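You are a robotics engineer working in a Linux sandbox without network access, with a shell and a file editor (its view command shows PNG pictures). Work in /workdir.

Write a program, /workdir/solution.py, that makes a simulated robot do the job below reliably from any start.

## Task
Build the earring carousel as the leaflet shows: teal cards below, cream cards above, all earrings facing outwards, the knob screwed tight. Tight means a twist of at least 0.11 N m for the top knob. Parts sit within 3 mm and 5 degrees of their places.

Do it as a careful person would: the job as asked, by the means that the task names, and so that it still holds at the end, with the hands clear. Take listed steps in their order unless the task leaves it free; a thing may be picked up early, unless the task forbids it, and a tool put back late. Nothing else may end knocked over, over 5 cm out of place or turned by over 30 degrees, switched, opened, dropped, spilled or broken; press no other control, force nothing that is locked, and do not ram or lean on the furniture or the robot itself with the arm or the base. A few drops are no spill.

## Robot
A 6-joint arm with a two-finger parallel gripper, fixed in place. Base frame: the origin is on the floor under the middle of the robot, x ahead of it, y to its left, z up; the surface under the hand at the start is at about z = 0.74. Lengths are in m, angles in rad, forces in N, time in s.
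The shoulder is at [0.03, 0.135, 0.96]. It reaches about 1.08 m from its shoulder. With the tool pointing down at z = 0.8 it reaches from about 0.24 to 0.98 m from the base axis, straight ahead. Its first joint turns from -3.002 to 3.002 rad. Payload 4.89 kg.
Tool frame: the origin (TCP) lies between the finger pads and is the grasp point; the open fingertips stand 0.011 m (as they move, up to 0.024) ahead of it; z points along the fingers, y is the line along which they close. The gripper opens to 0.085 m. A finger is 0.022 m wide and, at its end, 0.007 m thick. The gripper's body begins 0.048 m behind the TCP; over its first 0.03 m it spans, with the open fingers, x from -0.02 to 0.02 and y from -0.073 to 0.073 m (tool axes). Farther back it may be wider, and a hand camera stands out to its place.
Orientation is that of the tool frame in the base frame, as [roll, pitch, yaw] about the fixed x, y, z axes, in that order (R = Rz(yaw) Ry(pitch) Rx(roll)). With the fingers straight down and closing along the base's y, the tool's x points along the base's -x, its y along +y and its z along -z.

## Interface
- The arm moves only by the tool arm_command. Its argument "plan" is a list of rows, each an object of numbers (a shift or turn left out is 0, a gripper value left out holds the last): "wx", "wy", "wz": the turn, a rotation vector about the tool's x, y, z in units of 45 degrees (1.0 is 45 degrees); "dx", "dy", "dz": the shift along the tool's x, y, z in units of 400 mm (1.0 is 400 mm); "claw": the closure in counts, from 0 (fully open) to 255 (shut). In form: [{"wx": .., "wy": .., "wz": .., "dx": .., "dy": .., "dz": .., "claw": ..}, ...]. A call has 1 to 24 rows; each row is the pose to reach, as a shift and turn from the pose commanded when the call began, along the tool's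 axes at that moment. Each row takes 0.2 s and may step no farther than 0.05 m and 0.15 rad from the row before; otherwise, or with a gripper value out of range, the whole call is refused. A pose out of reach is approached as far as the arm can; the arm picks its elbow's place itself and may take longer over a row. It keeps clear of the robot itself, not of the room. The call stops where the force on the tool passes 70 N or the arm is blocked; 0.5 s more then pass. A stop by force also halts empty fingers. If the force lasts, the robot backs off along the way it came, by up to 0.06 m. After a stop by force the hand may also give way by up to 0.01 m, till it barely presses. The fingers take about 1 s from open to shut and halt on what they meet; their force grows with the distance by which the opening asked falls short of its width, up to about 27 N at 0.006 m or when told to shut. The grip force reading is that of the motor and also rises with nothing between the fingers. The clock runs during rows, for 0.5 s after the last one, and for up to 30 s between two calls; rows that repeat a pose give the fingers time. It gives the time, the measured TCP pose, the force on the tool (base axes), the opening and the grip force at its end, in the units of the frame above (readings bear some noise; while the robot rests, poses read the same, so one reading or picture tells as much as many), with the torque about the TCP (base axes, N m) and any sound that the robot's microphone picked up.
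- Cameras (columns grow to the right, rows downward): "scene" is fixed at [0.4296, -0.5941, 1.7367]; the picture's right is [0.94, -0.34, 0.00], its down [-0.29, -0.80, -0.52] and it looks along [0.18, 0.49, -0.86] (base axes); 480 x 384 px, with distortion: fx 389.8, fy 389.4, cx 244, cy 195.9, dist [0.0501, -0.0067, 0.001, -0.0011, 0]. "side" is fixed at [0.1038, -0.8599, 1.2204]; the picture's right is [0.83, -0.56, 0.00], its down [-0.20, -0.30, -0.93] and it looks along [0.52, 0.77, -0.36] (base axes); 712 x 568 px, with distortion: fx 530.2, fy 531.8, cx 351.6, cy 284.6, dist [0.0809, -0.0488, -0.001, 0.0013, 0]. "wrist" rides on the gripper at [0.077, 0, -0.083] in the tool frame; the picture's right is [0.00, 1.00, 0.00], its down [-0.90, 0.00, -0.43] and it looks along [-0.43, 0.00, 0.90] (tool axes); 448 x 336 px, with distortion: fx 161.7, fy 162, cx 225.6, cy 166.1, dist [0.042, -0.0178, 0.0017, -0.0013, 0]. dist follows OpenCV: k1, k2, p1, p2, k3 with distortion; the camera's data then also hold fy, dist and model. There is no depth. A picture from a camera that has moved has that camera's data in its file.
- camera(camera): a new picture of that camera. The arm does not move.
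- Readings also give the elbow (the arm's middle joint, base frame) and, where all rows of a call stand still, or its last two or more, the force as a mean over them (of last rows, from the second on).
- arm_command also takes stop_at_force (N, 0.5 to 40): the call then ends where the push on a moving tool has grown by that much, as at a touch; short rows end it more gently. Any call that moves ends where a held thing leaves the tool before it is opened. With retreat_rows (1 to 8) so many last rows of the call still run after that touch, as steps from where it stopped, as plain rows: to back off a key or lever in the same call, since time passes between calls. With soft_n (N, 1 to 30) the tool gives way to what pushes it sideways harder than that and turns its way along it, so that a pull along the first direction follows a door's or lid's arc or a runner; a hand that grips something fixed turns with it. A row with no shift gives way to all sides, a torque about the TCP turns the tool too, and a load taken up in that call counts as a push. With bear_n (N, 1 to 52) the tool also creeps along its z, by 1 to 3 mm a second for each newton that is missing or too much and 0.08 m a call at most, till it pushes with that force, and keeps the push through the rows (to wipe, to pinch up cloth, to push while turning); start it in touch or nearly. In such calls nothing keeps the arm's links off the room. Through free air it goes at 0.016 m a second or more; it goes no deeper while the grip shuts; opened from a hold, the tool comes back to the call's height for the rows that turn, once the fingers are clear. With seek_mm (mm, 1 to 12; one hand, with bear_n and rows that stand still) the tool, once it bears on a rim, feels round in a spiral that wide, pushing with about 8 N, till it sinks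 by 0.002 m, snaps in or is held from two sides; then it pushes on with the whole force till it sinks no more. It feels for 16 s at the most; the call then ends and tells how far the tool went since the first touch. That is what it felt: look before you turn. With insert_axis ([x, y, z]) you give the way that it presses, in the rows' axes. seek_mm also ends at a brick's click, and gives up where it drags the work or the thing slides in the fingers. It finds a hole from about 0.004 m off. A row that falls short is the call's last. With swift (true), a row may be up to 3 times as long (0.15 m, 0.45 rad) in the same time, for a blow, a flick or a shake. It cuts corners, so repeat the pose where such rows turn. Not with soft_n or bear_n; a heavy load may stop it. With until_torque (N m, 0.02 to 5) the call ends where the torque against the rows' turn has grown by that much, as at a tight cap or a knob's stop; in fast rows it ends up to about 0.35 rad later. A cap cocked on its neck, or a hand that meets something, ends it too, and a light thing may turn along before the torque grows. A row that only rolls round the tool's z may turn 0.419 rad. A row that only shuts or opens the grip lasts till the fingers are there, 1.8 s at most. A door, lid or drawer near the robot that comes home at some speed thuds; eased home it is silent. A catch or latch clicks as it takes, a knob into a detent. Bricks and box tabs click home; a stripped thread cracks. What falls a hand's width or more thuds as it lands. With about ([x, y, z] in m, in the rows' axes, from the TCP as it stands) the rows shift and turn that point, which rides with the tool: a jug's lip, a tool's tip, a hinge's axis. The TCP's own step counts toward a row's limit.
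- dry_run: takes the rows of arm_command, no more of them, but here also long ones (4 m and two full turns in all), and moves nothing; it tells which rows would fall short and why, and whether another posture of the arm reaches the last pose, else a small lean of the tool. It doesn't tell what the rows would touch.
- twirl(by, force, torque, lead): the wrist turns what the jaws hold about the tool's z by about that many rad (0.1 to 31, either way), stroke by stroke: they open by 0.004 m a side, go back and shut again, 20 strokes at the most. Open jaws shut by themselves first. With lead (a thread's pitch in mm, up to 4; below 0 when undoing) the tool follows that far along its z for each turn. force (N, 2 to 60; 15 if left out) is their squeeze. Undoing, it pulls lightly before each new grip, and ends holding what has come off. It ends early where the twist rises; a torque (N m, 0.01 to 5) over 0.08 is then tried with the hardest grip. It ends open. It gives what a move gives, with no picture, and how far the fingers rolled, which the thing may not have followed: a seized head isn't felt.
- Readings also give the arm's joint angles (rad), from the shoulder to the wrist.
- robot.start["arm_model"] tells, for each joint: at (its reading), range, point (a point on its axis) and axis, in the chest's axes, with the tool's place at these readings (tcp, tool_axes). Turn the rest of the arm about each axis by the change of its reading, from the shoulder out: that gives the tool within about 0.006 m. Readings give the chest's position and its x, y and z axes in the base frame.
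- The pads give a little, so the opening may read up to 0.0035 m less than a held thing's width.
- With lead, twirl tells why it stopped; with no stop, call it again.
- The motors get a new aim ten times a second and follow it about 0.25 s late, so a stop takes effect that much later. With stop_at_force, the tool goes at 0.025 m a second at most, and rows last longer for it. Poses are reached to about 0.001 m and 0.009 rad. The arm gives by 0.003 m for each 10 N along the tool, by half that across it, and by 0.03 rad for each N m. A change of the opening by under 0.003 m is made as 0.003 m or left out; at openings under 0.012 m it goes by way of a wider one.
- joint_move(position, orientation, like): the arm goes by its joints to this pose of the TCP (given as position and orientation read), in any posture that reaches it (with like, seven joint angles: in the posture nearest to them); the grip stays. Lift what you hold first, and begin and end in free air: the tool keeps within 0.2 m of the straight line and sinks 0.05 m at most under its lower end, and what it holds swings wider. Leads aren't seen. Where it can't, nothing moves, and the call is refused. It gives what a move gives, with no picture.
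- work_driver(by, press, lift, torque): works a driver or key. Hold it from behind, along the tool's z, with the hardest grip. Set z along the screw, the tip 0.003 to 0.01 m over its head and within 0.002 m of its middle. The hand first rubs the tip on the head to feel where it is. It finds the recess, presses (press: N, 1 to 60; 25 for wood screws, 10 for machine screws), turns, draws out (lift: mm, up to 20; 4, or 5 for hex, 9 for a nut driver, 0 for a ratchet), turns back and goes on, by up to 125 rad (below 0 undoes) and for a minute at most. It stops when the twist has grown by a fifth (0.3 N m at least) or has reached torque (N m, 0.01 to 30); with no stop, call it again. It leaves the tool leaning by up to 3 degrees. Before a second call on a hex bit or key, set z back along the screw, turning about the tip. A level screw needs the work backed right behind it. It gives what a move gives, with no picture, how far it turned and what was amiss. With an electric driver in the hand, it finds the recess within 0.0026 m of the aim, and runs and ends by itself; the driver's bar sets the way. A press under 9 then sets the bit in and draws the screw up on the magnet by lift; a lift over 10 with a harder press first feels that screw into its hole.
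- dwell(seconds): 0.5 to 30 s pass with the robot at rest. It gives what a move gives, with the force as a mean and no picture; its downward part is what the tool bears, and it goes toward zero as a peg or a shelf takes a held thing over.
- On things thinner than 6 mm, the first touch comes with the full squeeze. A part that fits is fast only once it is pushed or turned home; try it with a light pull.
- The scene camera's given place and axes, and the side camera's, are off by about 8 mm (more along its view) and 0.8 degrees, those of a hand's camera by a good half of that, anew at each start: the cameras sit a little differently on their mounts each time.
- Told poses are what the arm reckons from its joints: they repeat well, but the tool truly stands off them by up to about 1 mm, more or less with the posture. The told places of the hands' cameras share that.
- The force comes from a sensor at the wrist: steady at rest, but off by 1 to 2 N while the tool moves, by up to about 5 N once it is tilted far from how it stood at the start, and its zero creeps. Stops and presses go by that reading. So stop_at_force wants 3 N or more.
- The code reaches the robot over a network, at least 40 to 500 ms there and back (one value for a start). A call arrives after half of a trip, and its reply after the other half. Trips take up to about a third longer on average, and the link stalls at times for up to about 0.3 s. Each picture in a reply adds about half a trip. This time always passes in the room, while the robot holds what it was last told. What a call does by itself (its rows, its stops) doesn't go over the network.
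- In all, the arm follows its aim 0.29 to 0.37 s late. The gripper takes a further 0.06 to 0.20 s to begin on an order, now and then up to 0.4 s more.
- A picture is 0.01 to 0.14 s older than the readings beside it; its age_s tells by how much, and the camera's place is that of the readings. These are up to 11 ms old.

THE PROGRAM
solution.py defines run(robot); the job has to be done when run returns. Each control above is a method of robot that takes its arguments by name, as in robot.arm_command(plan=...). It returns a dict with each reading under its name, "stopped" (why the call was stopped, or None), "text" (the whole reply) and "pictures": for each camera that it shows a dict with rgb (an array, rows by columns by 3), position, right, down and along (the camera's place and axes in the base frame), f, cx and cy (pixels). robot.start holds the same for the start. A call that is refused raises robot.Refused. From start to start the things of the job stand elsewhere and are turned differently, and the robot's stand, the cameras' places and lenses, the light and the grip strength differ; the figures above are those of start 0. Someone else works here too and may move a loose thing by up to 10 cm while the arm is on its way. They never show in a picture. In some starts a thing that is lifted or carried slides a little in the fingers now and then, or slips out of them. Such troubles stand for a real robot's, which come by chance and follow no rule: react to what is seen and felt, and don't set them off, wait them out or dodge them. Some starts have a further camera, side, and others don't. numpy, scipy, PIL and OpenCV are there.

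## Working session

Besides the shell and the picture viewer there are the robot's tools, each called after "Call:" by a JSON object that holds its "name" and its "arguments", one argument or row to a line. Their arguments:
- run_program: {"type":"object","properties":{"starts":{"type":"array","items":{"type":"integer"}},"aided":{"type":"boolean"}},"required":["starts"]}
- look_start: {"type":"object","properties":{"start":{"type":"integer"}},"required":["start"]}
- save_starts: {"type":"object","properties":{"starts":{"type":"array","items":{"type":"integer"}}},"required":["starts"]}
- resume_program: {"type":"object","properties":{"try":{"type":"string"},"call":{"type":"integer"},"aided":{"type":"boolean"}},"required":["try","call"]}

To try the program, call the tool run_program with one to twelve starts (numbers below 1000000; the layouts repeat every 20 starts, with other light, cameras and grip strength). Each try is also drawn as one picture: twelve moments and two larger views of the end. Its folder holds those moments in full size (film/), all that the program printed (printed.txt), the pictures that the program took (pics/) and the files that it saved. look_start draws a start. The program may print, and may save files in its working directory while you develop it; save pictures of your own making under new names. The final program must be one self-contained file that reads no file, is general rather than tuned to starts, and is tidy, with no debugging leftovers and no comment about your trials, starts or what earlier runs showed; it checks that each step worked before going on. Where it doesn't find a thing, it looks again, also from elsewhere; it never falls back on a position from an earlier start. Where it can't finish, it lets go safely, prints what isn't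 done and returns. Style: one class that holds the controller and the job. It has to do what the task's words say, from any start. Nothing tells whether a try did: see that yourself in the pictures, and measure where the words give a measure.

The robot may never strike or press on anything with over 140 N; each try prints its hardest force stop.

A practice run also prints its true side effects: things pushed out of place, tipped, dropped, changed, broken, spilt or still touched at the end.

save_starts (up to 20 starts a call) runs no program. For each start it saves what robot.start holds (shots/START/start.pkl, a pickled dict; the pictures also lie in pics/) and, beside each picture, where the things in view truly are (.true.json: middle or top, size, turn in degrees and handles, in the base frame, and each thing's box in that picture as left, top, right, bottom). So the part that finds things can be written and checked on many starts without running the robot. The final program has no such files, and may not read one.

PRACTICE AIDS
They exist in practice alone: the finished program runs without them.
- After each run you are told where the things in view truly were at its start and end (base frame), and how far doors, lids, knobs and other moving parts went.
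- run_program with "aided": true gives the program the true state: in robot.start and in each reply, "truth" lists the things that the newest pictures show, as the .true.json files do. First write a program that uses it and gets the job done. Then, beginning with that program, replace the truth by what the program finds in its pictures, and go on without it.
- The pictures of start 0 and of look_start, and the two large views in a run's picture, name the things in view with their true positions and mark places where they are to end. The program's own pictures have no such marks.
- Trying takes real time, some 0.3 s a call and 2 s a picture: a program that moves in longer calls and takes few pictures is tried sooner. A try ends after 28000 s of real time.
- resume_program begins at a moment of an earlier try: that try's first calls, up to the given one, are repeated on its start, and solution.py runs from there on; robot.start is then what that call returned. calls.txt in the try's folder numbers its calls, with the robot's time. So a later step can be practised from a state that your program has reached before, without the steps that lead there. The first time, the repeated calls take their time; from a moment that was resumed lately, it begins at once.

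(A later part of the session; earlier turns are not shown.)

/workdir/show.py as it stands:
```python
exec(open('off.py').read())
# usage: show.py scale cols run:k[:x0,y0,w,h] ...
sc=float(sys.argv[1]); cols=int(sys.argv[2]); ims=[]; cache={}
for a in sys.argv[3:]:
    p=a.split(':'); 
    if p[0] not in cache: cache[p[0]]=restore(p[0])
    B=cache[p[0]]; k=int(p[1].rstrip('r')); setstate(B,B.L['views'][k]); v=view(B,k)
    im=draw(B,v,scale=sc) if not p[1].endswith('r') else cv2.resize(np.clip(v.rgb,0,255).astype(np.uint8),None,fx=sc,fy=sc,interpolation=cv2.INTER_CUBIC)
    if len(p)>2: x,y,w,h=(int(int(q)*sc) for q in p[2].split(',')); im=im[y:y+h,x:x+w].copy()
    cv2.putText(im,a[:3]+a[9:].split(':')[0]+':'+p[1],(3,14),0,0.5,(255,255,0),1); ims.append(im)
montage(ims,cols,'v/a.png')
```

```bash
cd /workdir; cat src/e_job.py
```

```text
    # -------------------------------------------------------------------------------------------- handling

    def grips(self, thing):
        """Ways to hold a thing, as (tool pose in its frame, lean). Its axis runs through the ends of the pads."""
        model, card = thing.model, "card" in thing.name
        hand = hand_shape(round((model.width + SPARE) / MM))
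        points, own = np.vstack([hand.fingers, hand.body]), cKDTree(model.skin)
        frame, hold, least, yaws, tilts = np.eye(4), model.hold, 0.0, [-QUARTER, QUARTER] if card else YAWS, TILTS
        if not card and leaning(thing.pose) > 40 * DEG:
            # A part that has tipped over is taken across its waist, from just above what it lies on.
            waist, ground = apply(thing.pose, [0, 0, model.waist]), apply(thing.pose, model.skin)[:, 2].min()
            frame = inverse(thing.pose) @ shift(*waist[:2], ground) @ turn(z=np.arctan2(*thing.pose[1::-1, 2]))
            hold, least, tilts = 2 * MM, waist[2] - ground, WIDE_TILTS
            yaws = YAWS if leaning(thing.pose) > 175 * DEG else [0, np.pi]
        for yaw, tilt in product(yaws, tilts):
            height = max(hold + 12 * MM * np.cos(tilt) + 11 * MM * abs(np.sin(tilt)), least)
            grip = frame @ hand_at([0, 0, height], yaw, tilt) @ shift(z=12 * MM - fingertip(model.width))
            if own.query(apply(grip, points), distance_upper_bound=ROOM)[0].min() > 4 * MM:
                yield grip, tilt

    def approach(self, thing, distance):
        """The shift from a grip to where the hand comes from: above, but along a card's face or an overhanging disc."""
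        axis, way = thing.pose[:3, 2], np.array([0.0, 0.0, 1.0])
        if "tier" in thing.name and axis[2] < 0:
            way = unit(way - axis[2] * axis)
        return shift(*distance * (axis if "card" in thing.name else way))

    def choose_grip(self, thing, goals, liking, leeway=0.0):
        """The easiest grip to take a thing and bring it to one of the goals, as (cost, grip, goal's index)."""
        obstacles, efforts = self.obstacles(thing), {}

        def effort(pose, opening):
            key = tuple(pose[:3].round(3).ravel())
            if key not in efforts:
                free = self.can_reach(shift(z=HOVER) @ pose)
                efforts[key] = self.effort(pose, opening, obstacles, leeway) if free else np.inf
            return efforts[key]

        best = np.inf, None, None
        for grip, tilt in self.grips(thing):
            cost, start = liking(tilt), thing.pose @ grip
            if cost < best[0]:
                cost += effort(start, self.opening_for(thing)) + self.detour(start)
            if cost < best[0] and leaning(thing.pose) > 10 * DEG:
                cost += effort(self.approach(thing, HOVER) @ start, self.opening_for(thing))
            for index, goal in enumerate(goals if cost < best[0] else []):
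                end = goal @ grip
                if abs(end[2, 1]) < 0.2 and end[2, 2] < -0.3:
                    total = cost + effort(end, self.opening_for(thing, True)) + 3 * max(end[2, 2] + 0.65, 0)
                    total += 0.06 * abs(self.polar(end)[3] - self.polar(start)[3])
                    if total < best[0]:
                        best = total, grip, index
        return best

    def opening_for(self, thing, placing=False):
        """How wide the fingers are before a grip, or after it. Round a card in a tier there is little room."""
        narrow = "card" in thing.name and (placing or apart(thing.pose, self.named("foot").pose) < 70 * MM)
        return 13 * MM if narrow else thing.model.width + SPARE

    def grasp(self, thing, grip):
        """Closes the fingers on a thing. One that stands upright is measured on the way down."""
        if grip is None:
            raise RuntimeError(f"there is no clear way to take the {thing.name}")
        views, card, standing = [], "card" in thing.name, self.stands(thing)
        for height in [HOVER] if card else [3.5 * HOVER, HOVER]:
            self.travel(self.within_reach(self.approach(thing, height) @ thing.pose @ grip), self.opening_for(thing))
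            if standing:
                views.append(self.snap())
                measured = self.bearer(thing)
                measured.lost |= not self.measure(measured, views, LOOSE / 10 if thing.base else LOOSE, 0.4)
            for other in self.things:
                if other.lost:
                    raise RuntimeError(f"the {other.name} is not where it was")
        self.glide(self.approach(thing, HOVER - 8 * MM) @ thing.pose @ grip)
        arrived = self.glide(thing.pose @ grip, 5 * MM, stop_at_force=6)
        if arrived:
            self.set_opening(0.0)
        if not (arrived and self.gripping(thing)):
            thing.lost = True
            self.set_opening(self.opening_for(thing))
            self.glide(self.approach(thing, HOVER) @ self.aim)
            raise RuntimeError(f"the fingers did not close on the {thing.name}")

    def pick(self, thing, grip):
        """Takes a thing and lifts it clear."""
        self.grasp(thing, grip)
        source, base, stood = thing.pose, thing.base, self.stands(thing)
        self.held, self.in_hand, thing.base = thing, centred(inverse(self.tool()) @ source), None
        self.rise(SLOT_DEPTH + thing.model.sag + 5 * MM if "card" in thing.name else HOVER, 8 * MM)
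        if stood and "card" not in thing.name:
            self.check_hold(self.snap())
            if self.held_height(source) < HOVER - 6 * MM and base is None:
                self.set_down(source)
                raise RuntimeError(f"the {thing.name} slid in the fingers")

    def check_hold(self, view):
        """Measures how an upright held part sits between the pads, in case it has slid or turned."""
        thing, start = self.held, self.held.pose
        across = start[:3, :3].T @ view.tool[:3, 1]
        contact = start @ shift(z=(thing.model.hold + thing.model.height) / 2)
        contact = contact @ turn(z=np.arctan2(-across[0], across[1]))
        best = self.fit([thing], [view], np.zeros(6), (2,))[1] + 2, start
        sags = np.arange(0, min(thing.model.height - thing.model.hold, 30 * MM), 6 * MM)
        # Only a tier's outline is wide enough to tell a slide along the pads from one downwards.
        for aside, sag in product([0, -4 * MM, 4 * MM] if "tier" in thing.name else [0], sags):
            thing.pose = shift(*aside * contact[:3, 0]) @ shift(z=-sag) @ start
            motion, confirmed, expected = self.fit([thing], [view], SKID if aside else SLIDE, (6, 3, 2, 2), contact)
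            merit, least = (confirmed / 1.2 - 3, 0.25) if aside else (confirmed, 0.4)
            if merit > best[0] and confirmed > least * expected:
                best = merit, motion @ thing.pose
            if confirmed > 0.85 * expected:
                break
        # A small change in height is more likely an error of sight than a slide.
        rise = best[1][2, 3] - start[2, 3]
        thing.pose = shift(z=-rise * (rise > -1.5 * MM)) @ best[1]
        self.in_hand = inverse(view.tool) @ thing.pose

    def holding_at(self, pose, height=0.0):
        """The tool's pose that puts the held thing at a height above a pose."""
        return shift(z=height) @ pose @ inverse(self.in_hand)

    def held_height(self, pose):
        return (self.tool() @ self.in_hand)[2, 3] - pose[2, 3]

    def let_go(self, pose, base):
        thing, self.held = self.held, None
        thing.pose, thing.base = pose, base
        self.set_opening(self.opening_for(thing, True))
        self.rise(HOVER)

    def free_spots(self, thing):
        """Roomy points on the bare table in easy reach, the best first. Being near the thing counts a little."""
        points, room = MAP_POINTS[::10, ::10].reshape(-1, 2), self.room(thing)[::10, ::10].ravel()
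        merit = (np.minimum(room, 0.15) - 0.3 * np.abs(np.linalg.norm(points - self.shoulder[:2], axis=1) - 0.55)
                 - 0.1 * np.linalg.norm(points - thing.pose[:2, 3], axis=1))
        return [[*point, self.table] for point in points[np.argsort(-merit)[:30:10]]]

    def set_down(self, pose):
        """Lowers the held thing to a pose until it or the fingers touch, and lets go."""
        target = self.holding_at(pose)
        if apart(self.aim, target) > 3 * MM or abs(leaning(self.aim) - leaning(target)) > 3 * DEG:
            self.travel(self.holding_at(pose, self.held.model.sag + 12 * MM))
        self.glide(self.holding_at(pose, -2 * MM), 3 * MM, stop_at_force=4)
        self.let_go(pose, None)

    def hover_over(self, carrier, seat, height):
        """Brings the held thing over its seat and measures both afresh. Returns the seat's pose as seen from there."""
        for found_again in False, True:
            self.travel(self.holding_at(carrier.pose @ seat, height))
            view = self.snap()
            if "card" not in self.held.name:
                self.check_hold(view)
            centre = carrier.pose[:3, 3]
            if self.measure(carrier, [view], LOOSE / 10, 0.27) or found_again:
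                goal = carrier.pose @ seat
                self.displace(carrier, shift(*centre - carrier.pose[:3, 3]))
                return goal
            self.find_again(self.bearer(carrier))

    def feel_for_hole(self):
        """Bears on a rim and feels round in a spiral. Returns whether the held thing has sunk, or was in already."""
        height = self.tool()[2, 3]
        self.reading = self.robot.arm_command(plan=[{"dz": 0.0}] * 2, bear_n=6, seek_mm=4)
        self.aim = self.tool()
        inside = self.aim[2, 3] < height - 2 * MM or "two sides" in (self.reading["stopped"] or "")
        return inside and self.gripping(self.held)

    def enter(self, carrier, seat, rim, depth, offsets, force):
        """Lowers the held thing until it is so deep past a rim, whose height over the seat is given.

        Where it lands on the rim, it is measured again and tried a little aside; where it gets part way in, it is
        tried round that place with a firmer push. Returns where it is heading.
        """
        hover, queue, level, push = rim + self.held.model.sag + 5 * MM, [(0, 0)] + offsets, rim - 3 * MM, force
        while queue:
            offset = queue.pop(0)
            goal = self.hover_over(carrier, seat, hover) @ shift(*np.multiply(offset, MM))
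            self.glide(self.holding_at(goal, hover))
            self.glide(self.holding_at(goal, rim - depth - 4 * MM), 1.6 * MM, stop_at_force=push)
            height = self.held_height(goal)
            if height < rim - depth or self.held.name == "knob" and self.feel_for_hole():
                return goal
            if height < level:
                queue, level, push = [offset + 0.7 * np.array(near) for near in offsets], height - 2 * MM, force + 2
            self.rise(hover - self.held_height(goal))
        raise RuntimeError(f"the {self.held.name} does not go in")

    def slot_in(self, carrier, seat):
        """Puts the held card into a slot of a rack or tier."""
        goal = self.enter(carrier, seat, SLOT_DEPTH, 5 * MM, CARD_OFFSETS, 3)
        self.glide(self.holding_at(goal, 0.5 * MM), 2 * MM, stop_at_force=5)
        self.let_go(carrier.pose @ seat, carrier)

    # -------------------------------------------------------------------------------------------- awkward things

    def move_part(self, thing, leeway):
        """Puts a part on an open place, as nearly upright as one grip allows. Returns whether a grip was found."""
        yaws, lean, stood = [turn(z=yaw) for yaw in YAWS[::2]], leaning(thing.pose), self.stands(thing)
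        choices = [yaws + [yaw @ turn(x=np.pi) for yaw in yaws if thing.name in ("ring", "spacer")]]
        if lean > 40 * DEG:
            roll = np.arctan2(thing.pose[2, 1], -thing.pose[2, 0])
            if "tier" in thing.name:
                # Set down on its rim, a tier settles upright. Failing that, its hub is turned towards the robot.
                choices += [[yaw @ turn(y=rest * DEG) @ turn(z=roll) for yaw in yaws] for rest in (20, 35)]
                choices.append([turn(z=yaw) @ turn(y=lean) @ turn(z=roll) for yaw in np.pi + TILTS[:5]])
            else:
                choices.append([yaw @ turn(y=QUARTER) @ turn(z=roll + more) for yaw in yaws for more in YAWS])
        for attitudes in choices:
            goals = [resting(thing.model, turn(z=np.arctan2(spot[1], spot[0])) @ attitude, spot)
                     for spot in self.free_spots(thing) for attitude in attitudes]
            raised = [shift(z=10 * MM) @ goal for goal in goals]
            _, grip, index = self.choose_grip(thing, raised, lambda tilt: 0.0, leeway)
            if grip is not None:
                self.pick(thing, grip)
                self.set_down(goals[index])
                thing.lost = not stood
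                return True
        return False

    def rack_seats(self, card):
        """The empty slots of both racks as (rack, seat), with the card facing either way."""
        return [(rack, seat @ turn(z=yaw)) for rack in self.things if rack.name == "rack"
                for seat in self.free_seats(rack, card) for yaw in (0, np.pi)]

    def move_card(self, card, leeway):
        """Stands a card in a rack. Returns whether a grip was found."""
        seats = [(rack, seat) for rack, seat in self.rack_seats(card) if apart(card.pose, rack.pose @ seat) > 20 * MM]
        _, grip, index = self.choose_grip(card, [rack.pose @ seat for rack, seat in seats], abs, leeway)
        if grip is not None:
            self.pick(card, grip)
            self.slot_in(*seats[index])
        return grip is not None

    def lay_flat(self):
        """Lays the held card on the open table, face up, by leaning it back on its lower edge."""
        card = self.held
        goals = [resting(card.model, turn(z=yaw) @ turn(y=-35 * DEG), spot)
                 for spot in self.free_spots(card) for yaw in YAWS]
        obstacles = self.obstacles(card)
        self.set_down(min(goals, key=lambda goal: self.effort(self.holding_at(goal), 30 * MM, obstacles)
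                          + self.detour(self.holding_at(goal))))
        card.lost = True

    def drag(self, card, motions, spots):
        """Presses the shut fingers on a spot of a card and takes it through as many motions as there is room for.

        Returns whether any spot served.
        """
        obstacles, best = self.obstacles(card), (np.inf, [])
        for tilt, spot, yaw in product(PUSH_TILTS, spots, YAWS + np.arctan2(*card.pose[1::-1, 2])):
            start = pointing_at(apply(card.pose, spot) + [0, 0, MM], yaw, tilt)
            path = [motion @ start for motion in motions]
            cost = 30 * np.linalg.norm(spot - spots[0]) + 4 * abs(tilt) + self.detour(start)
            if cost - len(path) / 2 < best[0] and self.can_reach(shift(z=HOVER) @ start):
                efforts = (self.effort(pose, 0.0, obstacles, 20 * MM) for pose in path[::3])
                efforts = list(takewhile(np.isfinite, efforts))
< truncated lines 258-292 >
...arange(5, 50, 8) * MM]
            rubbing = np.isfinite(obstacles.query(swept, distance_upper_bound=3 * MM)[0]).sum(axis=1).mean()
            end = middle(thing) + STROKE * way
            cost = rubbing / 8 - min(room[cells_of(end)], 50 * MM) / (25 * MM)
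            cost += 20 * max(np.linalg.norm((end - self.shoulder)[:2]) - 0.85, 0)
            if self.beyond_edge(end) > -30 * MM:
                continue
            for aside, depth in product(np.linspace(-0.9, 0.9, 7) * thing.model.radius, (9 * MM, 4 * MM)):
                frame = shift(*middle(thing)[:2]) @ turn(z=bearing) @ shift(y=aside)
                band = apply(inverse(frame), skin)
                band = band[np.abs(band[:, 1]) < 6 * MM]
                if len(band):
                    rim = band[band[:, 0] < band[:, 0].min() + 4 * MM]
                    frame = frame @ shift(rim[:, 0].min(), 0, max(rim[:, 2].max() - depth, self.table))
                    tried = sum(separation(frame, other) < 25 * MM for other in self.poked)
                    found.append((cost + 1.7 * abs(aside) / thing.model.radius + 4 * MM / depth + 2 * tried, frame))
        return sorted(found, key=lambda stroke: stroke[0])

    def poke(self, thing):
        """Pushes a thing by its rim with the shut fingers, the way that frees it best. Returns whether it could."""
        obstacles, own, hand = self.obstacles(thing), cKDTree(apply(thing.pose, thing.model.skin)), hand_shape(0)

        def clear(pose, others, points):
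            return others.query(apply(pose, points), distance_upper_bound=ROOM)[0].min() > 2.5 * MM

        def passable(pose):
            return clear(pose, obstacles, hand.fingers) and np.isfinite(self.effort(pose, 0.0, obstacles, 20 * MM))

        best = np.inf, None, None
        for (cost, frame), aside, tilt, yaw in product(self.strokes(thing), PUSH_ASIDES, PUSH_TILTS, YAWS[::4]):
            cost += 2 * abs(tilt) + abs(aside) / (10 * MM)
            if cost < best[0]:
                path = [frame @ pointing_at([run, aside, 0], yaw, tilt) for run in np.arange(-20 * MM, STROKE, 8 * MM)]
                beside = clear(path[0], own, np.vstack([hand.fingers, hand.body]))
                path = list(takewhile(passable, path)) if beside and not clear(path[3], own, hand.fingers) else []
                if len(path) > 3 and passable(shift(z=HOVER / 2) @ path[0]):
                    cost += 3 - len(path) / 4 + self.detour(path[0])
                    best = min(best, (cost, frame, path), key=lambda option: option[0])
        _, frame, path = best
        if path:
            self.poked.append(frame)
            self.travel(shift(z=HOVER / 2) @ path[0], 0.0)
            self.glide(path[0], 3 * MM, stop_at_force=3)
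            self.glide(self.aim @ inverse(path[0]) @ path[-1], 4 * MM, stop_at_force=5)
            thing.pose, thing.lost = shift(*(self.aim - frame)[:2, 3]) @ thing.pose, True
            self.glide(shift(*-4 * MM * frame[:3, 0]) @ self.aim)
            self.rise(HOVER)
        return bool(path)

    def overhang(self, card, goals, liking):
        """The best pose for a flat card with its top over the table's edge, to be taken to one of the goals from."""
        def cost(pose):
            card.pose = pose
            return self.choose_grip(card, goals, liking)[0]

        tipped = turn(y=QUARTER) @ turn(z=np.pi * (card.pose[2, 0] > 0))
        lying = resting(card.model, tipped, [0, 0, MM])
        start, room, best = card.pose, self.room(card), (np.inf, None)
        places = [self.edge @ shift(-FOOTHOLD, y) for y in np.arange(-0.475, 0.48, 0.025) * self.edge_length]
        places = [place for place in places if room[cells_of(apply(place, [-0.075, 0, 0]))] > 0.06]
        for skew, place in product(np.array([0, 15, -15]) * DEG, sorted(places, key=lambda place: apart(place, start))):
            total = 2 * apart(place, start) + 6 * abs(skew)
            for error in -7 * DEG, 7 * DEG:
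                total += cost(place @ turn(z=skew + error) @ lying) / 2 if total < best[0] else np.inf
            best = min(best, (total, place @ turn(z=skew) @ lying), key=lambda option: option[0])
        card.pose = start
        return best[1]

    def slide_card(self, card, goals, liking):
        """Slides a card that can't be gripped: into the open, up to the table's edge, and at last part way over it."""
        if apply(card.pose, card.model.skin)[:, 2].max() > self.table + 7 * MM:
            return self.poke(card)
        goal = self.overhang(card, goals, liking)
        if goal is None:
            goals = [rack.pose @ seat for rack, seat in self.rack_seats(card)]
            goal = self.overhang(card, goals, liking)
        spots = [np.array([0, y, z]) * MM for y in (0, -16, 16) for z in (34, 20, 48, 9, 59)]
        for _ in range(12 if goal is not None else 0):
            start, end = card.pose, apply(goal, card.model.centre)
            angle = wrap(np.arctan2(*goal[1::-1, 2]) - np.arctan2(*card.pose[1::-1, 2]))
            if np.linalg.norm(end - middle(card)) > RUN_UP + 25 * MM:
                moved = self.shove(card, self.route(card, middle(card), end - RUN_UP * self.edge[:3, 0]), spots)
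            elif abs(angle) > 7 * DEG:
                moved = self.swivel(card, angle, spots)
            else:
                moved = self.shove(card, np.array([middle(card), end])[:, :2], spots[1:2])
            if moved:
                planned = separation(start, card.pose)
                card.lost = not self.measure(card, [self.look_at([card], 0.2)], least=0.35)
                self.find_lost()
                if self.choose_grip(card, goals, liking)[1] is not None:
                    return True
            if not moved or separation(start, card.pose) < 0.3 * planned - 5 * MM:
                return self.poke(card)
        return False

    def fetch(self, thing, carrier, seats, liking):
        """Picks a thing up for one of a carrier's seats and returns that seat. Where no grip serves, moves it first."""
        for _ in range(8):
            self.find_lost()
            goals, card = [carrier.pose @ seat for seat in seats], "card" in thing.name
            for leeway in 0.0, 30 * MM:
                if card or self.stands(thing):
                    _, grip, index = self.choose_grip(thing, goals, liking, leeway)
                    if grip is not None:
                        self.pick(thing, grip)
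                        return seats[index]
                if self.move_card(thing, leeway) if card else self.move_part(thing, leeway):
                    break
            else:
                if thing.base or not (self.slide_card(thing, goals, liking) if card else self.poke(thing)):
                    break
        raise RuntimeError(f"there is no clear way to take the {thing.name}")

    def recover(self):
        """Empties the hand and brings it into free air after a setback."""
        thing = self.held
        if thing and self.gripping(thing):
            foot = self.named("foot")
            threaded = apart(self.aim @ self.in_hand, foot.pose) < 15 * MM
            self.rise(max(SLOT_DEPTH, threaded * (foot.model.height + HOVER - self.held_height(foot.pose))), 8 * MM)
            if "card" in thing.name:
                self.lay_flat()
            else:
                self.set_down(shift(*self.free_spots(thing)[0]) @ turn(z=heading(self.aim @ self.in_hand)))
                thing.lost = True
        else:
            if thing:
                self.held, thing.pose, thing.lost = None, self.aim @ self.in_hand, True
            self.set_opening(min(self.reading["width"] + SPARE, FULL_OPENING))
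            if self.links(shift(z=HOVER) @ self.aim):
                self.rise(HOVER)

    # -------------------------------------------------------------------------------------------- the job

    def check_seated(self, thing):
        """Looks at a part that should be in its place. If it is not seen there, it counts as lost."""
        views = []
        for _ in range(3):
            views.append(self.look_at([thing], 0.2 + 0.8 * thing.model.radius, views))
            self.measure(self.bearer(thing), views[-1:])
            if "tier" in thing.name:
                self.measure(thing, views[-1:], LOOSE * [0.03, 0.03, 0, 0, 0, 1])
            elif len(views) > 1 and "tier" in thing.base.name:
                self.scan_yaw(thing.base, views, 0.35)
            spread = SLACK if "card" in thing.name else [0.3 * MM, 0.3 * MM, 5 * MM, 0, 0, 0]
            motion, confirmed, expected = self.fit([thing], views[-1:], spread, (6, 3, 2, 2))
            off = step_between(thing.pose, motion @ thing.pose)
            in_place = np.linalg.norm(off[:3]) < 3 * MM and np.linalg.norm(off[3:]) < 5 * DEG
            if in_place and confirmed > 0.4 * expected + 4:
                return views[-1]
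        thing.lost, thing.done = True, False
        raise RuntimeError(f"the {thing.name} is not seen in its place")

    def stack(self, name):
        """Threads a part onto the rod and lowers it all the way. The tiers' pockets are set parallel."""
        self.find_lost()
        thing, foot = self.named(name), self.named("foot")
        yaws = YAWS
        if name == "small tier":
            if not self.confirm(foot):
                self.find_again(foot)
            yaws = heading(self.named("large tier").pose) - heading(foot.pose) + QUARTER * np.arange(4)
        seats = [shift(z=SEAT_HEIGHT[name]) @ turn(z=yaw) for yaw in yaws]
        off = min((step_between(foot.pose @ seat, thing.pose) for seat in seats), key=lambda step: abs(step[5]))
        if thing.base is foot and abs(off[2]) < 2 * MM and (name != "small tier" or abs(off[5]) < 2 * DEG):
            thing.pose = foot.pose @ shift(z=SEAT_HEIGHT[name]) @ turn(z=heading(thing.pose) - heading(foot.pose))
        else:
            seat = self.fetch(thing, foot, seats, lambda tilt: 0.5 * abs(tilt - 5 * DEG))
            goal = self.enter(foot, seat, foot.model.height - SEAT_HEIGHT[name], STUD_LENGTH + 4 * MM, ROUND_OFFSETS, 8)
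            for _ in range(3):
                self.glide(self.holding_at(goal, -1 * MM), 10 * MM, stop_at_force=10)
                if self.held_height(goal) < 2.5 * MM:
                    break
            self.let_go(foot.pose @ seat, foot)
        self.check_seated(thing)

    def screw_knob(self):
        """Sets the knob on the stud and turns it tight."""
        def straight(tilt):
            return np.inf if tilt else 0.0

        self.find_lost()
        knob, foot = self.named("knob"), self.named("foot")
        seats = [shift(z=SEAT_HEIGHT["knob"]) @ turn(z=yaw) for yaw in YAWS]
        if knob.base is foot:
            self.grasp(knob, self.choose_grip(knob, [knob.pose], straight)[1])
        else:
            self.enter(foot, self.fetch(knob, foot, seats, straight), foot.model.height - SEAT_HEIGHT["knob"], 4 * MM,
                       ROUND_OFFSETS, 4)
        self.held, knob.pose, knob.base = None, foot.pose @ seats[0], foot
        stops = 0
        for _ in range(8):
            self.reading = self.robot.twirl(by=25, force=15, torque=TIGHT, lead=1.0)
            self.aim, self.opening = self.tool(), self.reading["width"]
            stops += "torque asked" in (self.reading["stopped"] or "")
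            if stops == 2:
                break
        else:
            knob.lost = True
            raise RuntimeError("the knob does not get tight")
        self.rise(HOVER)
        self.check_seated(knob)

    def read_card(self, card):
        """Finds the front of a card in a slot. Returns false if that shows the card to stand on its head."""
        sides = []
        for card.pose in card.pose, card.pose @ turn(z=np.pi):
            face = self.face(card, self.check_seated(card))
            if pattern(face) > PRINTED:
                return lettering(face) > LETTERED
            sides.append((pattern(face), card.pose))
        card.pose = max(sides, key=lambda side: side[0])[1]
        return True

    def hang_card(self, colour, tier_name):
        """Moves one card of a colour into a free pocket of a tier, earrings outwards."""
        def hanging():
            return card.base is tier and card.pose[:2, 0] @ (card.pose - tier.pose)[:2, 3] > 0

        self.find_lost()
        tier = self.named(tier_name)
        cards = [thing for thing in self.things if thing.name == f"{colour} card" and not thing.done]
        if not cards:
            raise RuntimeError(f"no {colour} card is left")
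        card = max(cards, key=lambda card: (card.base is None or card.base.name != "rack", np.hypot(*card.pose[:2, 3])))
        for _ in range(4):
            if card.base and not self.read_card(card):
                self.pick(card, self.choose_grip(card, [card.pose], abs, 30 * MM)[1])
                self.lay_flat()
            elif hanging():
                card.done = True
                return
            seat = self.fetch(card, tier, self.free_seats(tier, card), lambda tilt: abs(tilt - 30 * DEG) / 2)
            self.slot_in(tier, seat)
        raise RuntimeError(f"the {colour} card does not hang right")

    def review(self, colour, tier_name):
        """Looks over a tier's cards once more, and hangs again any that has come out."""
        for card in self.things:
            if card.name == f"{colour} card":
                if card.done:
                    self.check_seated(card)
                else:
                    self.hang_card(colour, tier_name)

    def build(self):
        teal, cream = ("teal", "large tier"), ("cream", "small tier")
        steps = [("finding the parts", self.survey),
                 ("the ring", partial(self.stack, "ring")),
                 ("the large tier", partial(self.stack, "large tier")),
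                 *[(f"teal card {k + 1}", partial(self.hang_card, *teal)) for k in range(4)],
                 ("the spacer", partial(self.stack, "spacer")),
                 ("the check of the teal cards", partial(self.review, *teal)),
                 ("the small tier", partial(self.stack, "small tier")),
                 ("the knob", self.screw_knob),
                 *[(f"cream card {k + 1}", partial(self.hang_card, *cream)) for k in range(4)],
                 ("the check of the cream cards", partial(self.review, *cream))]
        while steps and self.persist(*steps[0]):
            steps.pop(0)
        self.persist("clearing the hand", self.recover)
        print("Not done: " + ", ".join(name for name, _ in steps) if steps else "The carousel is built.")

    def persist(self, name, step):
        """Tries a step until it has worked, recovering from each setback. Returns whether it has."""
        for attempt in range(ATTEMPTS):
            try:
                if attempt:
                    self.recover()
                step()
                return True
            except Exception as trouble:
                print(f"Setback at {name}: {trouble}.")
        return False


def run(robot):
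    CarouselBuilder(robot).build()
```

```bash
cd /workdir; ls runs/067_start178; tail -60 runs/067_start178/log.txt | cut -c1-220
```

```text
calls.txt
film
film.png
log.pkl
log.txt
pic0.pkl
pic1.pkl
pic2.pkl
pics
printed.txt
solution.py
[616 3053s]   search knob [112] 0.59 at [ 673.5 -222.5    8.2] lean 0 x_up 0.00 top 0 base None err [-4.5 -1.5 -4.4] yaw 0.0 tilt 86 cpu 0.7
[619 3058s]   search knob [112, 113] 0.48 at [ 674.  -220.8    8.2] lean 0 x_up 0.00 top 0 base None err [-4.   0.2 -4.4] yaw 0.0 tilt 86 cpu 1.2
[623 3070s]   search knob [112, 113, 114] 0.71 at [ 678.4 -221.6   12.4] lean 90 x_up -1.00 top 145 base None err [ 0.4 -0.6 -0.2] yaw 0.0 tilt 86 cpu 1.7
[623 3070s]   LOCATED knob at [ 678.4 -221.6   12.4] lean 90 x_up -1.00 top -35 base None err [ 0.4 -0.6 -0.2] yaw 0.0 tilt 86
[629 3110s]   POKE True (45, array([ 678.7, -237.1,   17.2])) from at [ 678.4 -221.6   12.4] lean 90 x_up -1.00 top -35 base No
[632 3114s]   search knob [115] 0.64 at [ 676.4 -219.3   12.4] lean 90 x_up -1.00 top -121 base None err [-1.6  1.7 -0.2] yaw 0.0 tilt 86 cpu 0.7
[636 3124s]   search knob [115, 116] 0.63 at [ 678.7 -220.    12.4] lean 90 x_up -1.00 top 141 base None err [ 0.7  1.  -0.2] yaw 0.0 tilt 86 cpu 1.2
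[639 3129s]   search knob [115, 116, 117] 0.63 at [ 678.6 -220.2   12.4] lean 90 x_up -1.00 top 146 base None err [ 0.6  0.8 -0.2] yaw 0.0 tilt 86 cpu 1.6
[643 3140s]   search knob [115, 116, 117, 118] 0.61 at [ 678.6 -220.2   12.4] lean 90 x_up -1.00 top 146 base None err [ 0.6  0.8 -0.2] yaw 0.0 tilt 86 cpu 2.5
[643 3140s]   LOCATED knob at [ 678.6 -220.2   12.4] lean 90 x_up -1.00 top 146 base None err [ 0.6  0.8 -0.2] yaw 0.0 tilt 86
[649 3180s]   POKE True (-135, array([ 688.3, -210.5,   14.6])) from at [ 678.6 -220.2   12.4] lean 90 x_up -1.00 top 146 base No
[652 3183s]   search knob [119] 0.58 at [ 673.2 -222.9    8.2] lean 0 x_up 0.00 top 0 base None err [-4.8 -0.9 -4.4] yaw 0.0 tilt 86 cpu 0.7
[655 3188s]   search knob [119, 120] 0.51 at [ 677.5 -221.4   12.4] lean 90 x_up -1.00 top 160 base None err [-0.5  0.6 -0.2] yaw 0.0 tilt 86 cpu 1.2
[659 3200s]   search knob [119, 120, 121] 0.73 at [ 678.1 -221.4   12.4] lean 90 x_up -1.00 top 146 base None err [ 0.1  0.6 -0.2] yaw 0.0 tilt 86 cpu 1.5
[659 3200s]   LOCATED knob at [ 678.1 -221.4   12.4] lean 90 x_up -1.00 top -34 base None err [ 0.1  0.6 -0.2] yaw 0.0 tilt 86
[665 3237s]   POKE True (68, array([ 679.7, -237. ,   12.2])) from at [ 678.1 -221.4   12.4] lean 90 x_up -1.00 top -34 base No
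[668 3240s]   search knob [122] 0.0 at [1120.4  172.3   19.2] lean 0 x_up 0.00 top 0 base None err [442.4 394.3   6.5] yaw 0.0 tilt 86 cpu 0.7
[671 3245s]   search knob [122, 123] 0.79 at [ 677.9 -220.9   12.4] lean 90 x_up -1.00 top 139 base None err [-0.1  1.1 -0.2] yaw 0.0 tilt 86 cpu 1.4
[671 3245s]   LOCATED knob at [ 677.9 -220.9   12.4] lean 90 x_up -1.00 top -41 base None err [-0.1  1.1 -0.2] yaw 0.0 tilt 86
[677 3284s]   POKE True (68, array([ 679.2, -237. ,   12.2])) from at [ 677.9 -220.9   12.4] lean 90 x_up -1.00 top -41 base No
[677 3284s] PRINT Setback at the knob: there is no clear way to take the knob.
[682 3290s]   search knob [124] 0.0 at [ 689.2 -230.     8.2] lean 0 x_up 0.00 top 0 base None err [11.2 -8.  -4.4] yaw 0.0 tilt 86 cpu 0.8
[685 3294s]   search knob [124, 125] 0.83 at [ 678.3 -221.1   12.4] lean 90 x_up -1.00 top 144 base None err [ 0.3  0.9 -0.2] yaw 0.0 tilt 86 cpu 1.4
[685 3294s]   LOCATED knob at [ 678.3 -221.1   12.4] lean 90 x_up -1.00 top 144 base None err [ 0.3  0.9 -0.2] yaw 0.0 tilt 86
[691 3334s]   POKE True (68, array([ 679.8, -236.8,   12.2])) from at [ 678.3 -221.1   12.4] lean 90 x_up -1.00 top 144 base No
[694 3337s]   search knob [126] 0.0 at [1107.9  163.6   24.6] lean 0 x_up 0.00 top 0 base None err [429.9 385.6  11.9] yaw 0.0 tilt 86 cpu 0.8
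[697 3341s]   search knob [126, 127] 0.83 at [ 678.4 -221.    12.4] lean 90 x_up -1.00 top 145 base None err [ 0.4  1.  -0.2] yaw 0.0 tilt 86 cpu 1.4
[697 3341s]   LOCATED knob at [ 678.4 -221.    12.4] lean 90 x_up -1.00 top -35 base None err [ 0.4  1.  -0.2] yaw 0.0 tilt 86
[703 3381s]   POKE True (68, array([ 680. , -236.7,   12.2])) from at [ 678.4 -221.    12.4] lean 90 x_up -1.00 top -35 base No
[706 3384s]   search knob [128] 0.0 at [ 689.8 -230.1    8.2] lean 0 x_up 0.00 top 0 base None err [11.8 -8.1 -4.4] yaw 0.0 tilt 86 cpu 0.7
[709 3388s]   search knob [128, 129] 0.72 at [ 677.8 -220.6   12.4] lean 90 x_up -1.00 top 137 base None err [-0.2  1.4 -0.2] yaw 0.0 tilt 86 cpu 1.3
[709 3388s]   LOCATED knob at [ 677.8 -220.6   12.4] lean 90 x_up -1.00 top -43 base None err [-0.2  1.4 -0.2] yaw 0.0 tilt 86
[715 3428s]   POKE True (68, array([ 679.2, -236.8,   12.2])) from at [ 677.8 -220.6   12.4] lean 90 x_up -1.00 top -43 base No
[718 3432s]   search knob [130] 0.0 at [1124.9  173.4   17.9] lean 0 x_up 0.00 top 0 base None err [446.9 395.4   5.3] yaw 0.0 tilt 86 cpu 0.8
[721 3436s]   search knob [130, 131] 0.76 at [ 678.6 -220.7   12.4] lean 90 x_up -1.00 top 143 base None err [ 0.6  1.3 -0.2] yaw 0.0 tilt 86 cpu 1.4
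[721 3436s]   LOCATED knob at [ 678.6 -220.7   12.4] lean 90 x_up -1.00 top 143 base None err [ 0.6  1.3 -0.2] yaw 0.0 tilt 86
[728 3482s]   POKE True (-135, array([ 687.7, -211.5,   17.2])) from at [ 678.6 -220.7   12.4] lean 90 x_up -1.00 top 143 base No
[731 3485s]   search knob [132] 0.64 at [ 676.5 -219.4   12.4] lean 90 x_up -1.00 top -121 base None err [-1.5  2.6 -0.2] yaw 0.0 tilt 86 cpu 0.8
[735 3495s]   search knob [132, 133] 0.61 at [ 678.  -221.3   12.4] lean 90 x_up -1.00 top 142 base None err [-0.   0.7 -0.2] yaw 0.0 tilt 86 cpu 1.3
[738 3500s]   search knob [132, 133, 134] 0.78 at [ 678.4 -221.5   12.4] lean 90 x_up -1.00 top 147 base None err [ 0.4  0.5 -0.2] yaw 0.0 tilt 86 cpu 1.9
[738 3500s]   LOCATED knob at [ 678.4 -221.5   12.4] lean 90 x_up -1.00 top -33 base None err [ 0.4  0.5 -0.2] yaw 0.0 tilt 86
[745 3544s]   POKE True (45, array([ 678.9, -236.8,   17.2])) from at [ 678.4 -221.5   12.4] lean 90 x_up -1.00 top -33 base No
[748 3549s]   search knob [135] 0.61 at [ 674.2 -221.7    8.2] lean 0 x_up 0.00 top 0 base None err [-4.8 -0.7 -4.4] yaw 0.0 tilt 86 cpu 0.8
[751 3554s]   search knob [135, 136] 0.53 at [ 675.1 -220.     8.2] lean 0 x_up 0.00 top 0 base None err [-3.9  1.  -4.4] yaw 0.0 tilt 86 cpu 1.3
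[755 3566s]   search knob [135, 136, 137] 0.63 at [ 678.5 -220.4   12.4] lean 90 x_up -1.00 top 150 base None err [-0.5  0.6 -0.2] yaw 0.0 tilt 86 cpu 1.8
[759 3577s]   search knob [135, 136, 137, 138] 0.69 at [ 678.7 -221.    12.4] lean 90 x_up -1.00 top 148 base None err [-0.3 -0.  -0.2] yaw 0.0 tilt 86 cpu 2.3
[759 3577s]   LOCATED knob at [ 678.7 -221.    12.4] lean 90 x_up -1.00 top -32 base None err [-0.3 -0.  -0.2] yaw 0.0 tilt 86
[765 3616s]   POKE True (-135, array([ 688.5, -211.2,   14.6])) from at [ 678.7 -221.    12.4] lean 90 x_up -1.00 top -32 base No
[768 3620s]   search knob [139] 0.64 at [ 677.2 -219.1   12.4] lean 90 x_up -1.00 top -120 base None err [-0.8  1.9 -0.2] yaw 0.0 tilt 86 cpu 0.8
[772 3630s]   search knob [139, 140] 0.72 at [ 678.5 -220.8   12.4] lean 90 x_up -1.00 top 144 base None err [ 0.5  0.2 -0.2] yaw 0.0 tilt 86 cpu 1.0
[772 3630s]   LOCATED knob at [ 678.5 -220.8   12.4] lean 90 x_up -1.00 top -36 base None err [ 0.5  0.2 -0.2] yaw 0.0 tilt 86
[772 3630s]   POKE False False from at [ 678.5 -220.8   12.4] lean 90 x_up -1.00 top -36 base No
[772 3630s] PRINT Setback at the knob: there is no clear way to take the knob.
[774 3662s]   POKE False False from at [ 678.5 -220.8   12.4] lean 90 x_up -1.00 top -36 base No
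[774 3662s] PRINT Setback at the knob: there is no clear way to take the knob.
[776 3695s]   POKE False False from at [ 678.5 -220.8   12.4] lean 90 x_up -1.00 top -36 base No
[776 3695s] PRINT Setback at the knob: there is no clear way to take the knob.
[776 3695s] STEP 11 clearing the hand
[778 3728s] PRINT Not done: the knob, cream card 1, cream card 2, cream card 3, cream card 4, the check of the cream cards
[778 3728s] real 3030 cpu 1601 pics 141
```

```bash
cd /workdir; python3 show.py 1.5 2 067_start178:123 067_start178:125 067_start178:121 067_start178:137; sed -n 255,296p src/e_job.py; grep -n -E "POKE" runs/067_start178/log.txt | head -30 | cut -c1-160; sed -n 1,30p runs/067_start178/calls.txt | cut -c1-200 | head -5
```

```text
            if cost - len(path) / 2 < best[0] and self.can_reach(shift(z=HOVER) @ start):
                efforts = (self.effort(pose, 0.0, obstacles, 20 * MM) for pose in path[::3])
                efforts = list(takewhile(np.isfinite, efforts))
                path = path[:3 * len(efforts)]
                if len(path) >= min(5, len(motions)):
                    best = min(best, (cost + np.mean(efforts) - len(path) / 2, path), key=lambda option: option[0])
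        path = best[1]
        if path:
            self.travel(shift(z=HOVER / 2) @ path[0], 0.0)
            lowest = apply(path[0], hand_shape(0).fingers)[:, 2].min()
            self.glide(shift(z=self.table - lowest) @ path[0], 3 * MM, stop_at_force=3)
            level = shift(z=self.aim[2, 3] - path[0][2, 3] - PRESS_DEPTH)
            self.drive([level @ path[0]] * 2, stop_at_force=20)
            self.drive([level @ pose for pose in path], stop_at_force=12)
            card.pose = self.aim @ inverse(level @ path[0]) @ card.pose
            self.rise(HOVER, 8 * MM)
        return bool(path)

    def shove(self, card, points, spots):
        """Slides a card along a level path."""
        lengths = lengths_along(points)
        places = resample(points, lengths, np.linspace(0, lengths[-1], int(lengths[-1] / (4 * MM)) + 2))[:72]
        return self.drag(card, [shift(*place - places[0]) for place in places], spots)

    def swivel(self, card, angle, spots):
        """Turns a flat card. It is kept sliding in small circles, so that it takes little twist."""
        centre, angles = middle(card), np.linspace(0, angle, int(abs(angle) / 0.03) + 5)
        circling = [10 * MM * np.array([np.cos(0.4 * k) - 1, np.sin(0.4 * k), 0]) for k in range(len(angles))]
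        motions = [shift(*centre + aside) @ turn(z=yaw) @ shift(*-centre) for yaw, aside in zip(angles, circling)]
        return self.drag(card, motions, spots)

    def strokes(self, thing):
        """Level strokes against a thing's rim, as (cost, fingertip's frame), the most promising first."""
        obstacles, room, skin = self.obstacles(thing), self.room(thing), apply(thing.pose, thing.model.skin)
        found = []
        for bearing in YAWS:
            way = turn(z=bearing)[:3, 0]
            swept = [skin + way * run + [0, 0, MM] for run in np.arange(5, 50, 8) * MM]
            rubbing = np.isfinite(obstacles.query(swept, distance_upper_bound=3 * MM)[0]).sum(axis=1).mean()
            end = middle(thing) + STROKE * way
            cost = rubbing / 8 - min(room[cells_of(end)], 50 * MM) / (25 * MM)
            cost += 20 * max(np.linalg.norm((end - self.shoulder)[:2]) - 0.85, 0)
7:[16 975s]   POKE True (45, array([ 664.4, -253.9,   12.2])) from at [ 667.9 -239.9   12.4] lean 90 x_up -1.00 top -45 base No
13:[36 1028s]   POKE True (-90, array([ 692.8, -201.7,    9.6])) from at [ 685.4 -213.9   12.4] lean 90 x_up -1.00 top -20 base No
18:[52 1074s]   POKE True (68, array([ 677.3, -238.8,   12.2])) from at [ 679.4 -224.2   12.4] lean 90 x_up -1.00 top -40 base No
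24:[72 1132s]   POKE True (68, array([ 672.9, -238.1,   12.2])) from at [ 678.4 -224.8   12.4] lean 90 x_up -1.00 top -41 base No
29:[88 1179s]   POKE True (-135, array([ 688.9, -214. ,   17.2])) from at [ 679.8 -223.1   12.4] lean 90 x_up -1.00 top 142 base No
34:[104 1224s]   POKE True (45, array([ 678.8, -238.9,   12.2])) from at [ 679.1 -222.8   12.4] lean 90 x_up -1.00 top -39 base No
39:[121 1271s]   POKE True (-90, array([ 692.7, -205.1,    9.6])) from at [ 681.6 -216.3   12.4] lean 90 x_up -1.00 top -34 base No
46:[146 1347s]   POKE True (45, array([ 674.4, -243.2,   12.2])) from at [ 678.  -229.1   12.4] lean 90 x_up -1.00 top -46 base No
52:[165 1401s]   POKE True (-90, array([ 696.7, -206.2,    9.6])) from at [ 685.5 -217.    12.4] lean 90 x_up -1.00 top -23 base No
60:[188 1467s]   POKE True (-135, array([ 698.9, -219.8,   12.2])) from at [ 683.5 -224.7   12.4] lean 90 x_up -1.00 top -27 base No
66:[207 1530s]   POKE True (68, array([ 674.3, -239.2,   12.2])) from at [ 680.  -225.6   12.4] lean 90 x_up -1.00 top -48 base No
70:[220 1572s]   POKE True (-135, array([ 690.4, -213.3,   17.2])) from at [ 680.1 -223.6   12.4] lean 90 x_up -1.00 top 158 base No
78:[247 1662s]   POKE True (68, array([ 677.9, -237.3,   12.2])) from at [ 679.8 -223.    12.4] lean 90 x_up -1.00 top -36 base No
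82:[260 1709s]   POKE True (-135, array([ 690.1, -213.5,   17.2])) from at [ 679.7 -223.9   12.4] lean 90 x_up -1.00 top -19 base No
88:[280 1778s]   POKE True (-135, array([ 689.1, -213.4,   14.6])) from at [ 679.4 -223.    12.4] lean 90 x_up -1.00 top -34 base No
93:[296 1843s]   POKE True (45, array([ 679.3, -238.3,   12.2])) from at [ 679.2 -222.7   12.4] lean 90 x_up -1.00 top -36 base No
99:[315 1913s]   POKE True (-135, array([ 691.9, -206.7,   12.2])) from at [ 681.7 -216.9   12.4] lean 90 x_up -1.00 top -26 base No
105:[332 1979s]   POKE True (-135, array([ 689.5, -210.1,    9.6])) from at [ 679.7 -219.9   12.4] lean 90 x_up -1.00 top -33 base No
110:[348 2038s]   POKE True (45, array([ 679. , -236.7,   17.2])) from at [ 678.5 -221.4   12.4] lean 90 x_up -1.00 top -33 base No
115:[365 2105s]   POKE True (-135, array([ 689.2, -209.1,   14.6])) from at [ 679.4 -218.9   12.4] lean 90 x_up -1.00 top -33 base No
120:[381 2165s]   POKE True (45, array([ 680. , -236.3,   12.2])) from at [ 679.  -221.5   12.4] lean 90 x_up -1.00 top -30 base No
126:[401 2235s]   POKE True (135, array([ 696.4, -212.9,    7.4])) from at [ 680.7 -213.     8.2] lean 0 x_up 0.00 top 0 base None e
130:[413 2284s]   POKE True (-135, array([ 691.6, -205.4,   12.2])) from at [ 681.2 -215.9   12.4] lean 90 x_up -1.00 top 165 base No
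136:[430 2348s]   POKE True (-135, array([ 691. , -207.8,   12.2])) from at [ 680.8 -218.    12.4] lean 90 x_up -1.00 top -26 base No
141:[444 2399s]   POKE True (-135, array([ 690.4, -207.9,   12.2])) from at [ 680.  -218.4   12.4] lean 90 x_up -1.00 top 163 base No
147:[461 2465s]   POKE True (-135, array([ 689.8, -209.4,    9.6])) from at [ 680.  -219.2   12.4] lean 90 x_up -1.00 top -33 base No
151:[473 2514s]   POKE True (-135, array([ 688.1, -211.4,   17.2])) from at [ 677.8 -221.7   12.4] lean 90 x_up -1.00 top 157 base No
156:[489 2575s]   POKE True (68, array([ 680.1, -236.7,   12.2])) from at [ 678.5 -221.3   12.4] lean 90 x_up -1.00 top -32 base No
160:[502 2629s]   POKE True (-135, array([ 687.9, -211.5,   17.2])) from at [ 678.8 -220.6   12.4] lean 90 x_up -1.00 top 143 base No
165:[518 2687s]   POKE True (68, array([ 680. , -237.1,   12.2])) from at [ 678.3 -221.5   12.4] lean 90 x_up -1.00 top -33 base No
1 0.5 s dry_run
2 5.1 s arm_command
3 5.2 s camera
4 5.9 s dry_run
5 9.6 s arm_command
```

View /workdir/v/a.png

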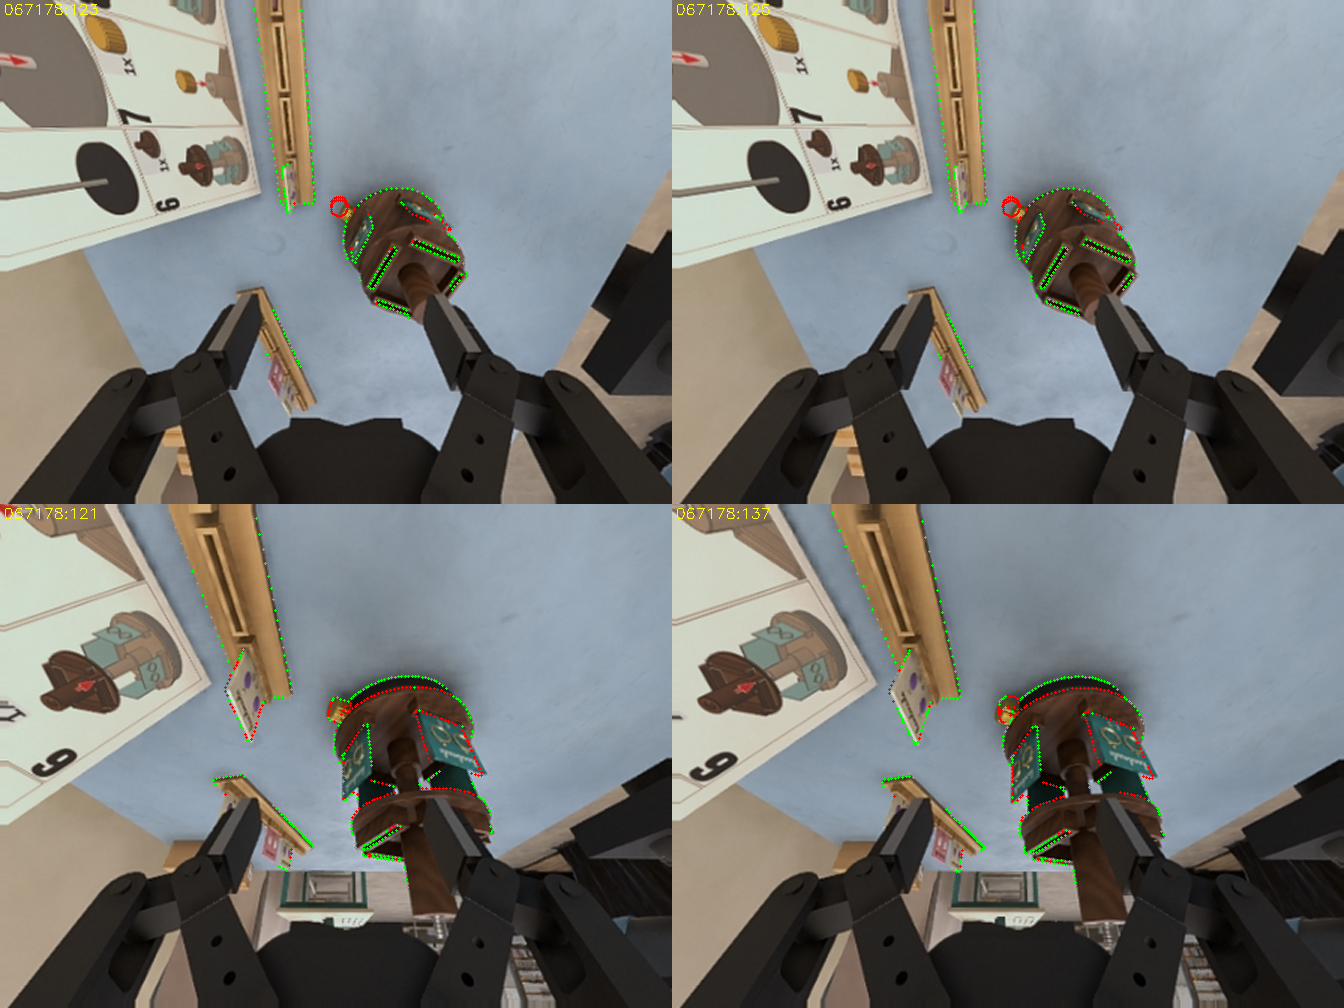

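Call:
{"name": "resume_program", "arguments": {
  "try": "066_start182",
  "call": 407,
  "aided": true
}}

```text
start 182: the program ran to its end; ended at 1231 s after 153 calls; force stops 0; side effects: ec ring was dropped, not set down; ec high was dropped, not set down; ec low was dropped, not set down; picture: runs/068_start182/film.png
truly, at the start (base frame, m): carousel foot middle [0.647, -0.149, 0.842], turned 2.0 degrees; bearing ring middle [0.723, 0.202, 0.745], turned 168.0 degrees; spacer tube middle [0.861, 0.309, 0.767], turned -126.0 degrees; large tier middle [0.653, 0.041, 0.76], turned -77.0 degrees; earring card middle [0.846, 0.191, 0.782], turned -90.0 degrees; earring card middle [0.847, -0.013, 0.782], turned -90.0 degrees; earring card middle [0.863, -0.262, 0.782], turned -89.0 degrees; earring card middle [0.864, -0.33, 0.782], turned -89.0 degrees; small tier middle [0.7, -0.381, 0.775], turned -73.0 degrees; earring card middle [0.846, 0.123, 0.782], turned -90.0 degrees; earring card middle [0.848, -0.081, 0.782], turned -90.0 degrees; earring card middle [0.861, -0.194, 0.782], turned -89.0 degrees; earring card middle [0.867, -0.466, 0.782], turned -89.0 degrees; top knob middle [0.682, -0.49, 0.749], turned 146.0 degrees; earring card middle [0.847, 0.055, 0.782], turned -90.0 degrees
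truly, at the end (base frame, m): carousel foot middle [0.647, -0.149, 0.842], turned 2.0 degrees; bearing ring middle [0.647, -0.148, 0.761], turned -130.0 degrees; spacer tube middle [0.647, -0.149, 0.834], turned -110.0 degrees; large tier middle [0.647, -0.148, 0.786], turned -75.0 degrees; earring card middle [0.663, -0.205, 0.806], turned 15.0 degrees; earring card middle [0.632, -0.09, 0.806], turned -165.0 degrees; earring card middle [0.59, -0.163, 0.806], turned -75.0 degrees; earring card middle [0.706, -0.132, 0.806], turned 105.0 degrees; small tier middle [0.647, -0.149, 0.896], turned -165.0 degrees; earring card middle [0.636, -0.108, 0.901], turned -165.0 degrees; earring card middle [0.688, -0.138, 0.901], turned 105.0 degrees; earring card middle [0.658, -0.19, 0.901], turned 15.0 degrees; earring card middle [0.606, -0.16, 0.901], turned -75.0 degrees; top knob middle [0.647, -0.149, 0.941], turned 152.0 degrees
The carousel is built.
```

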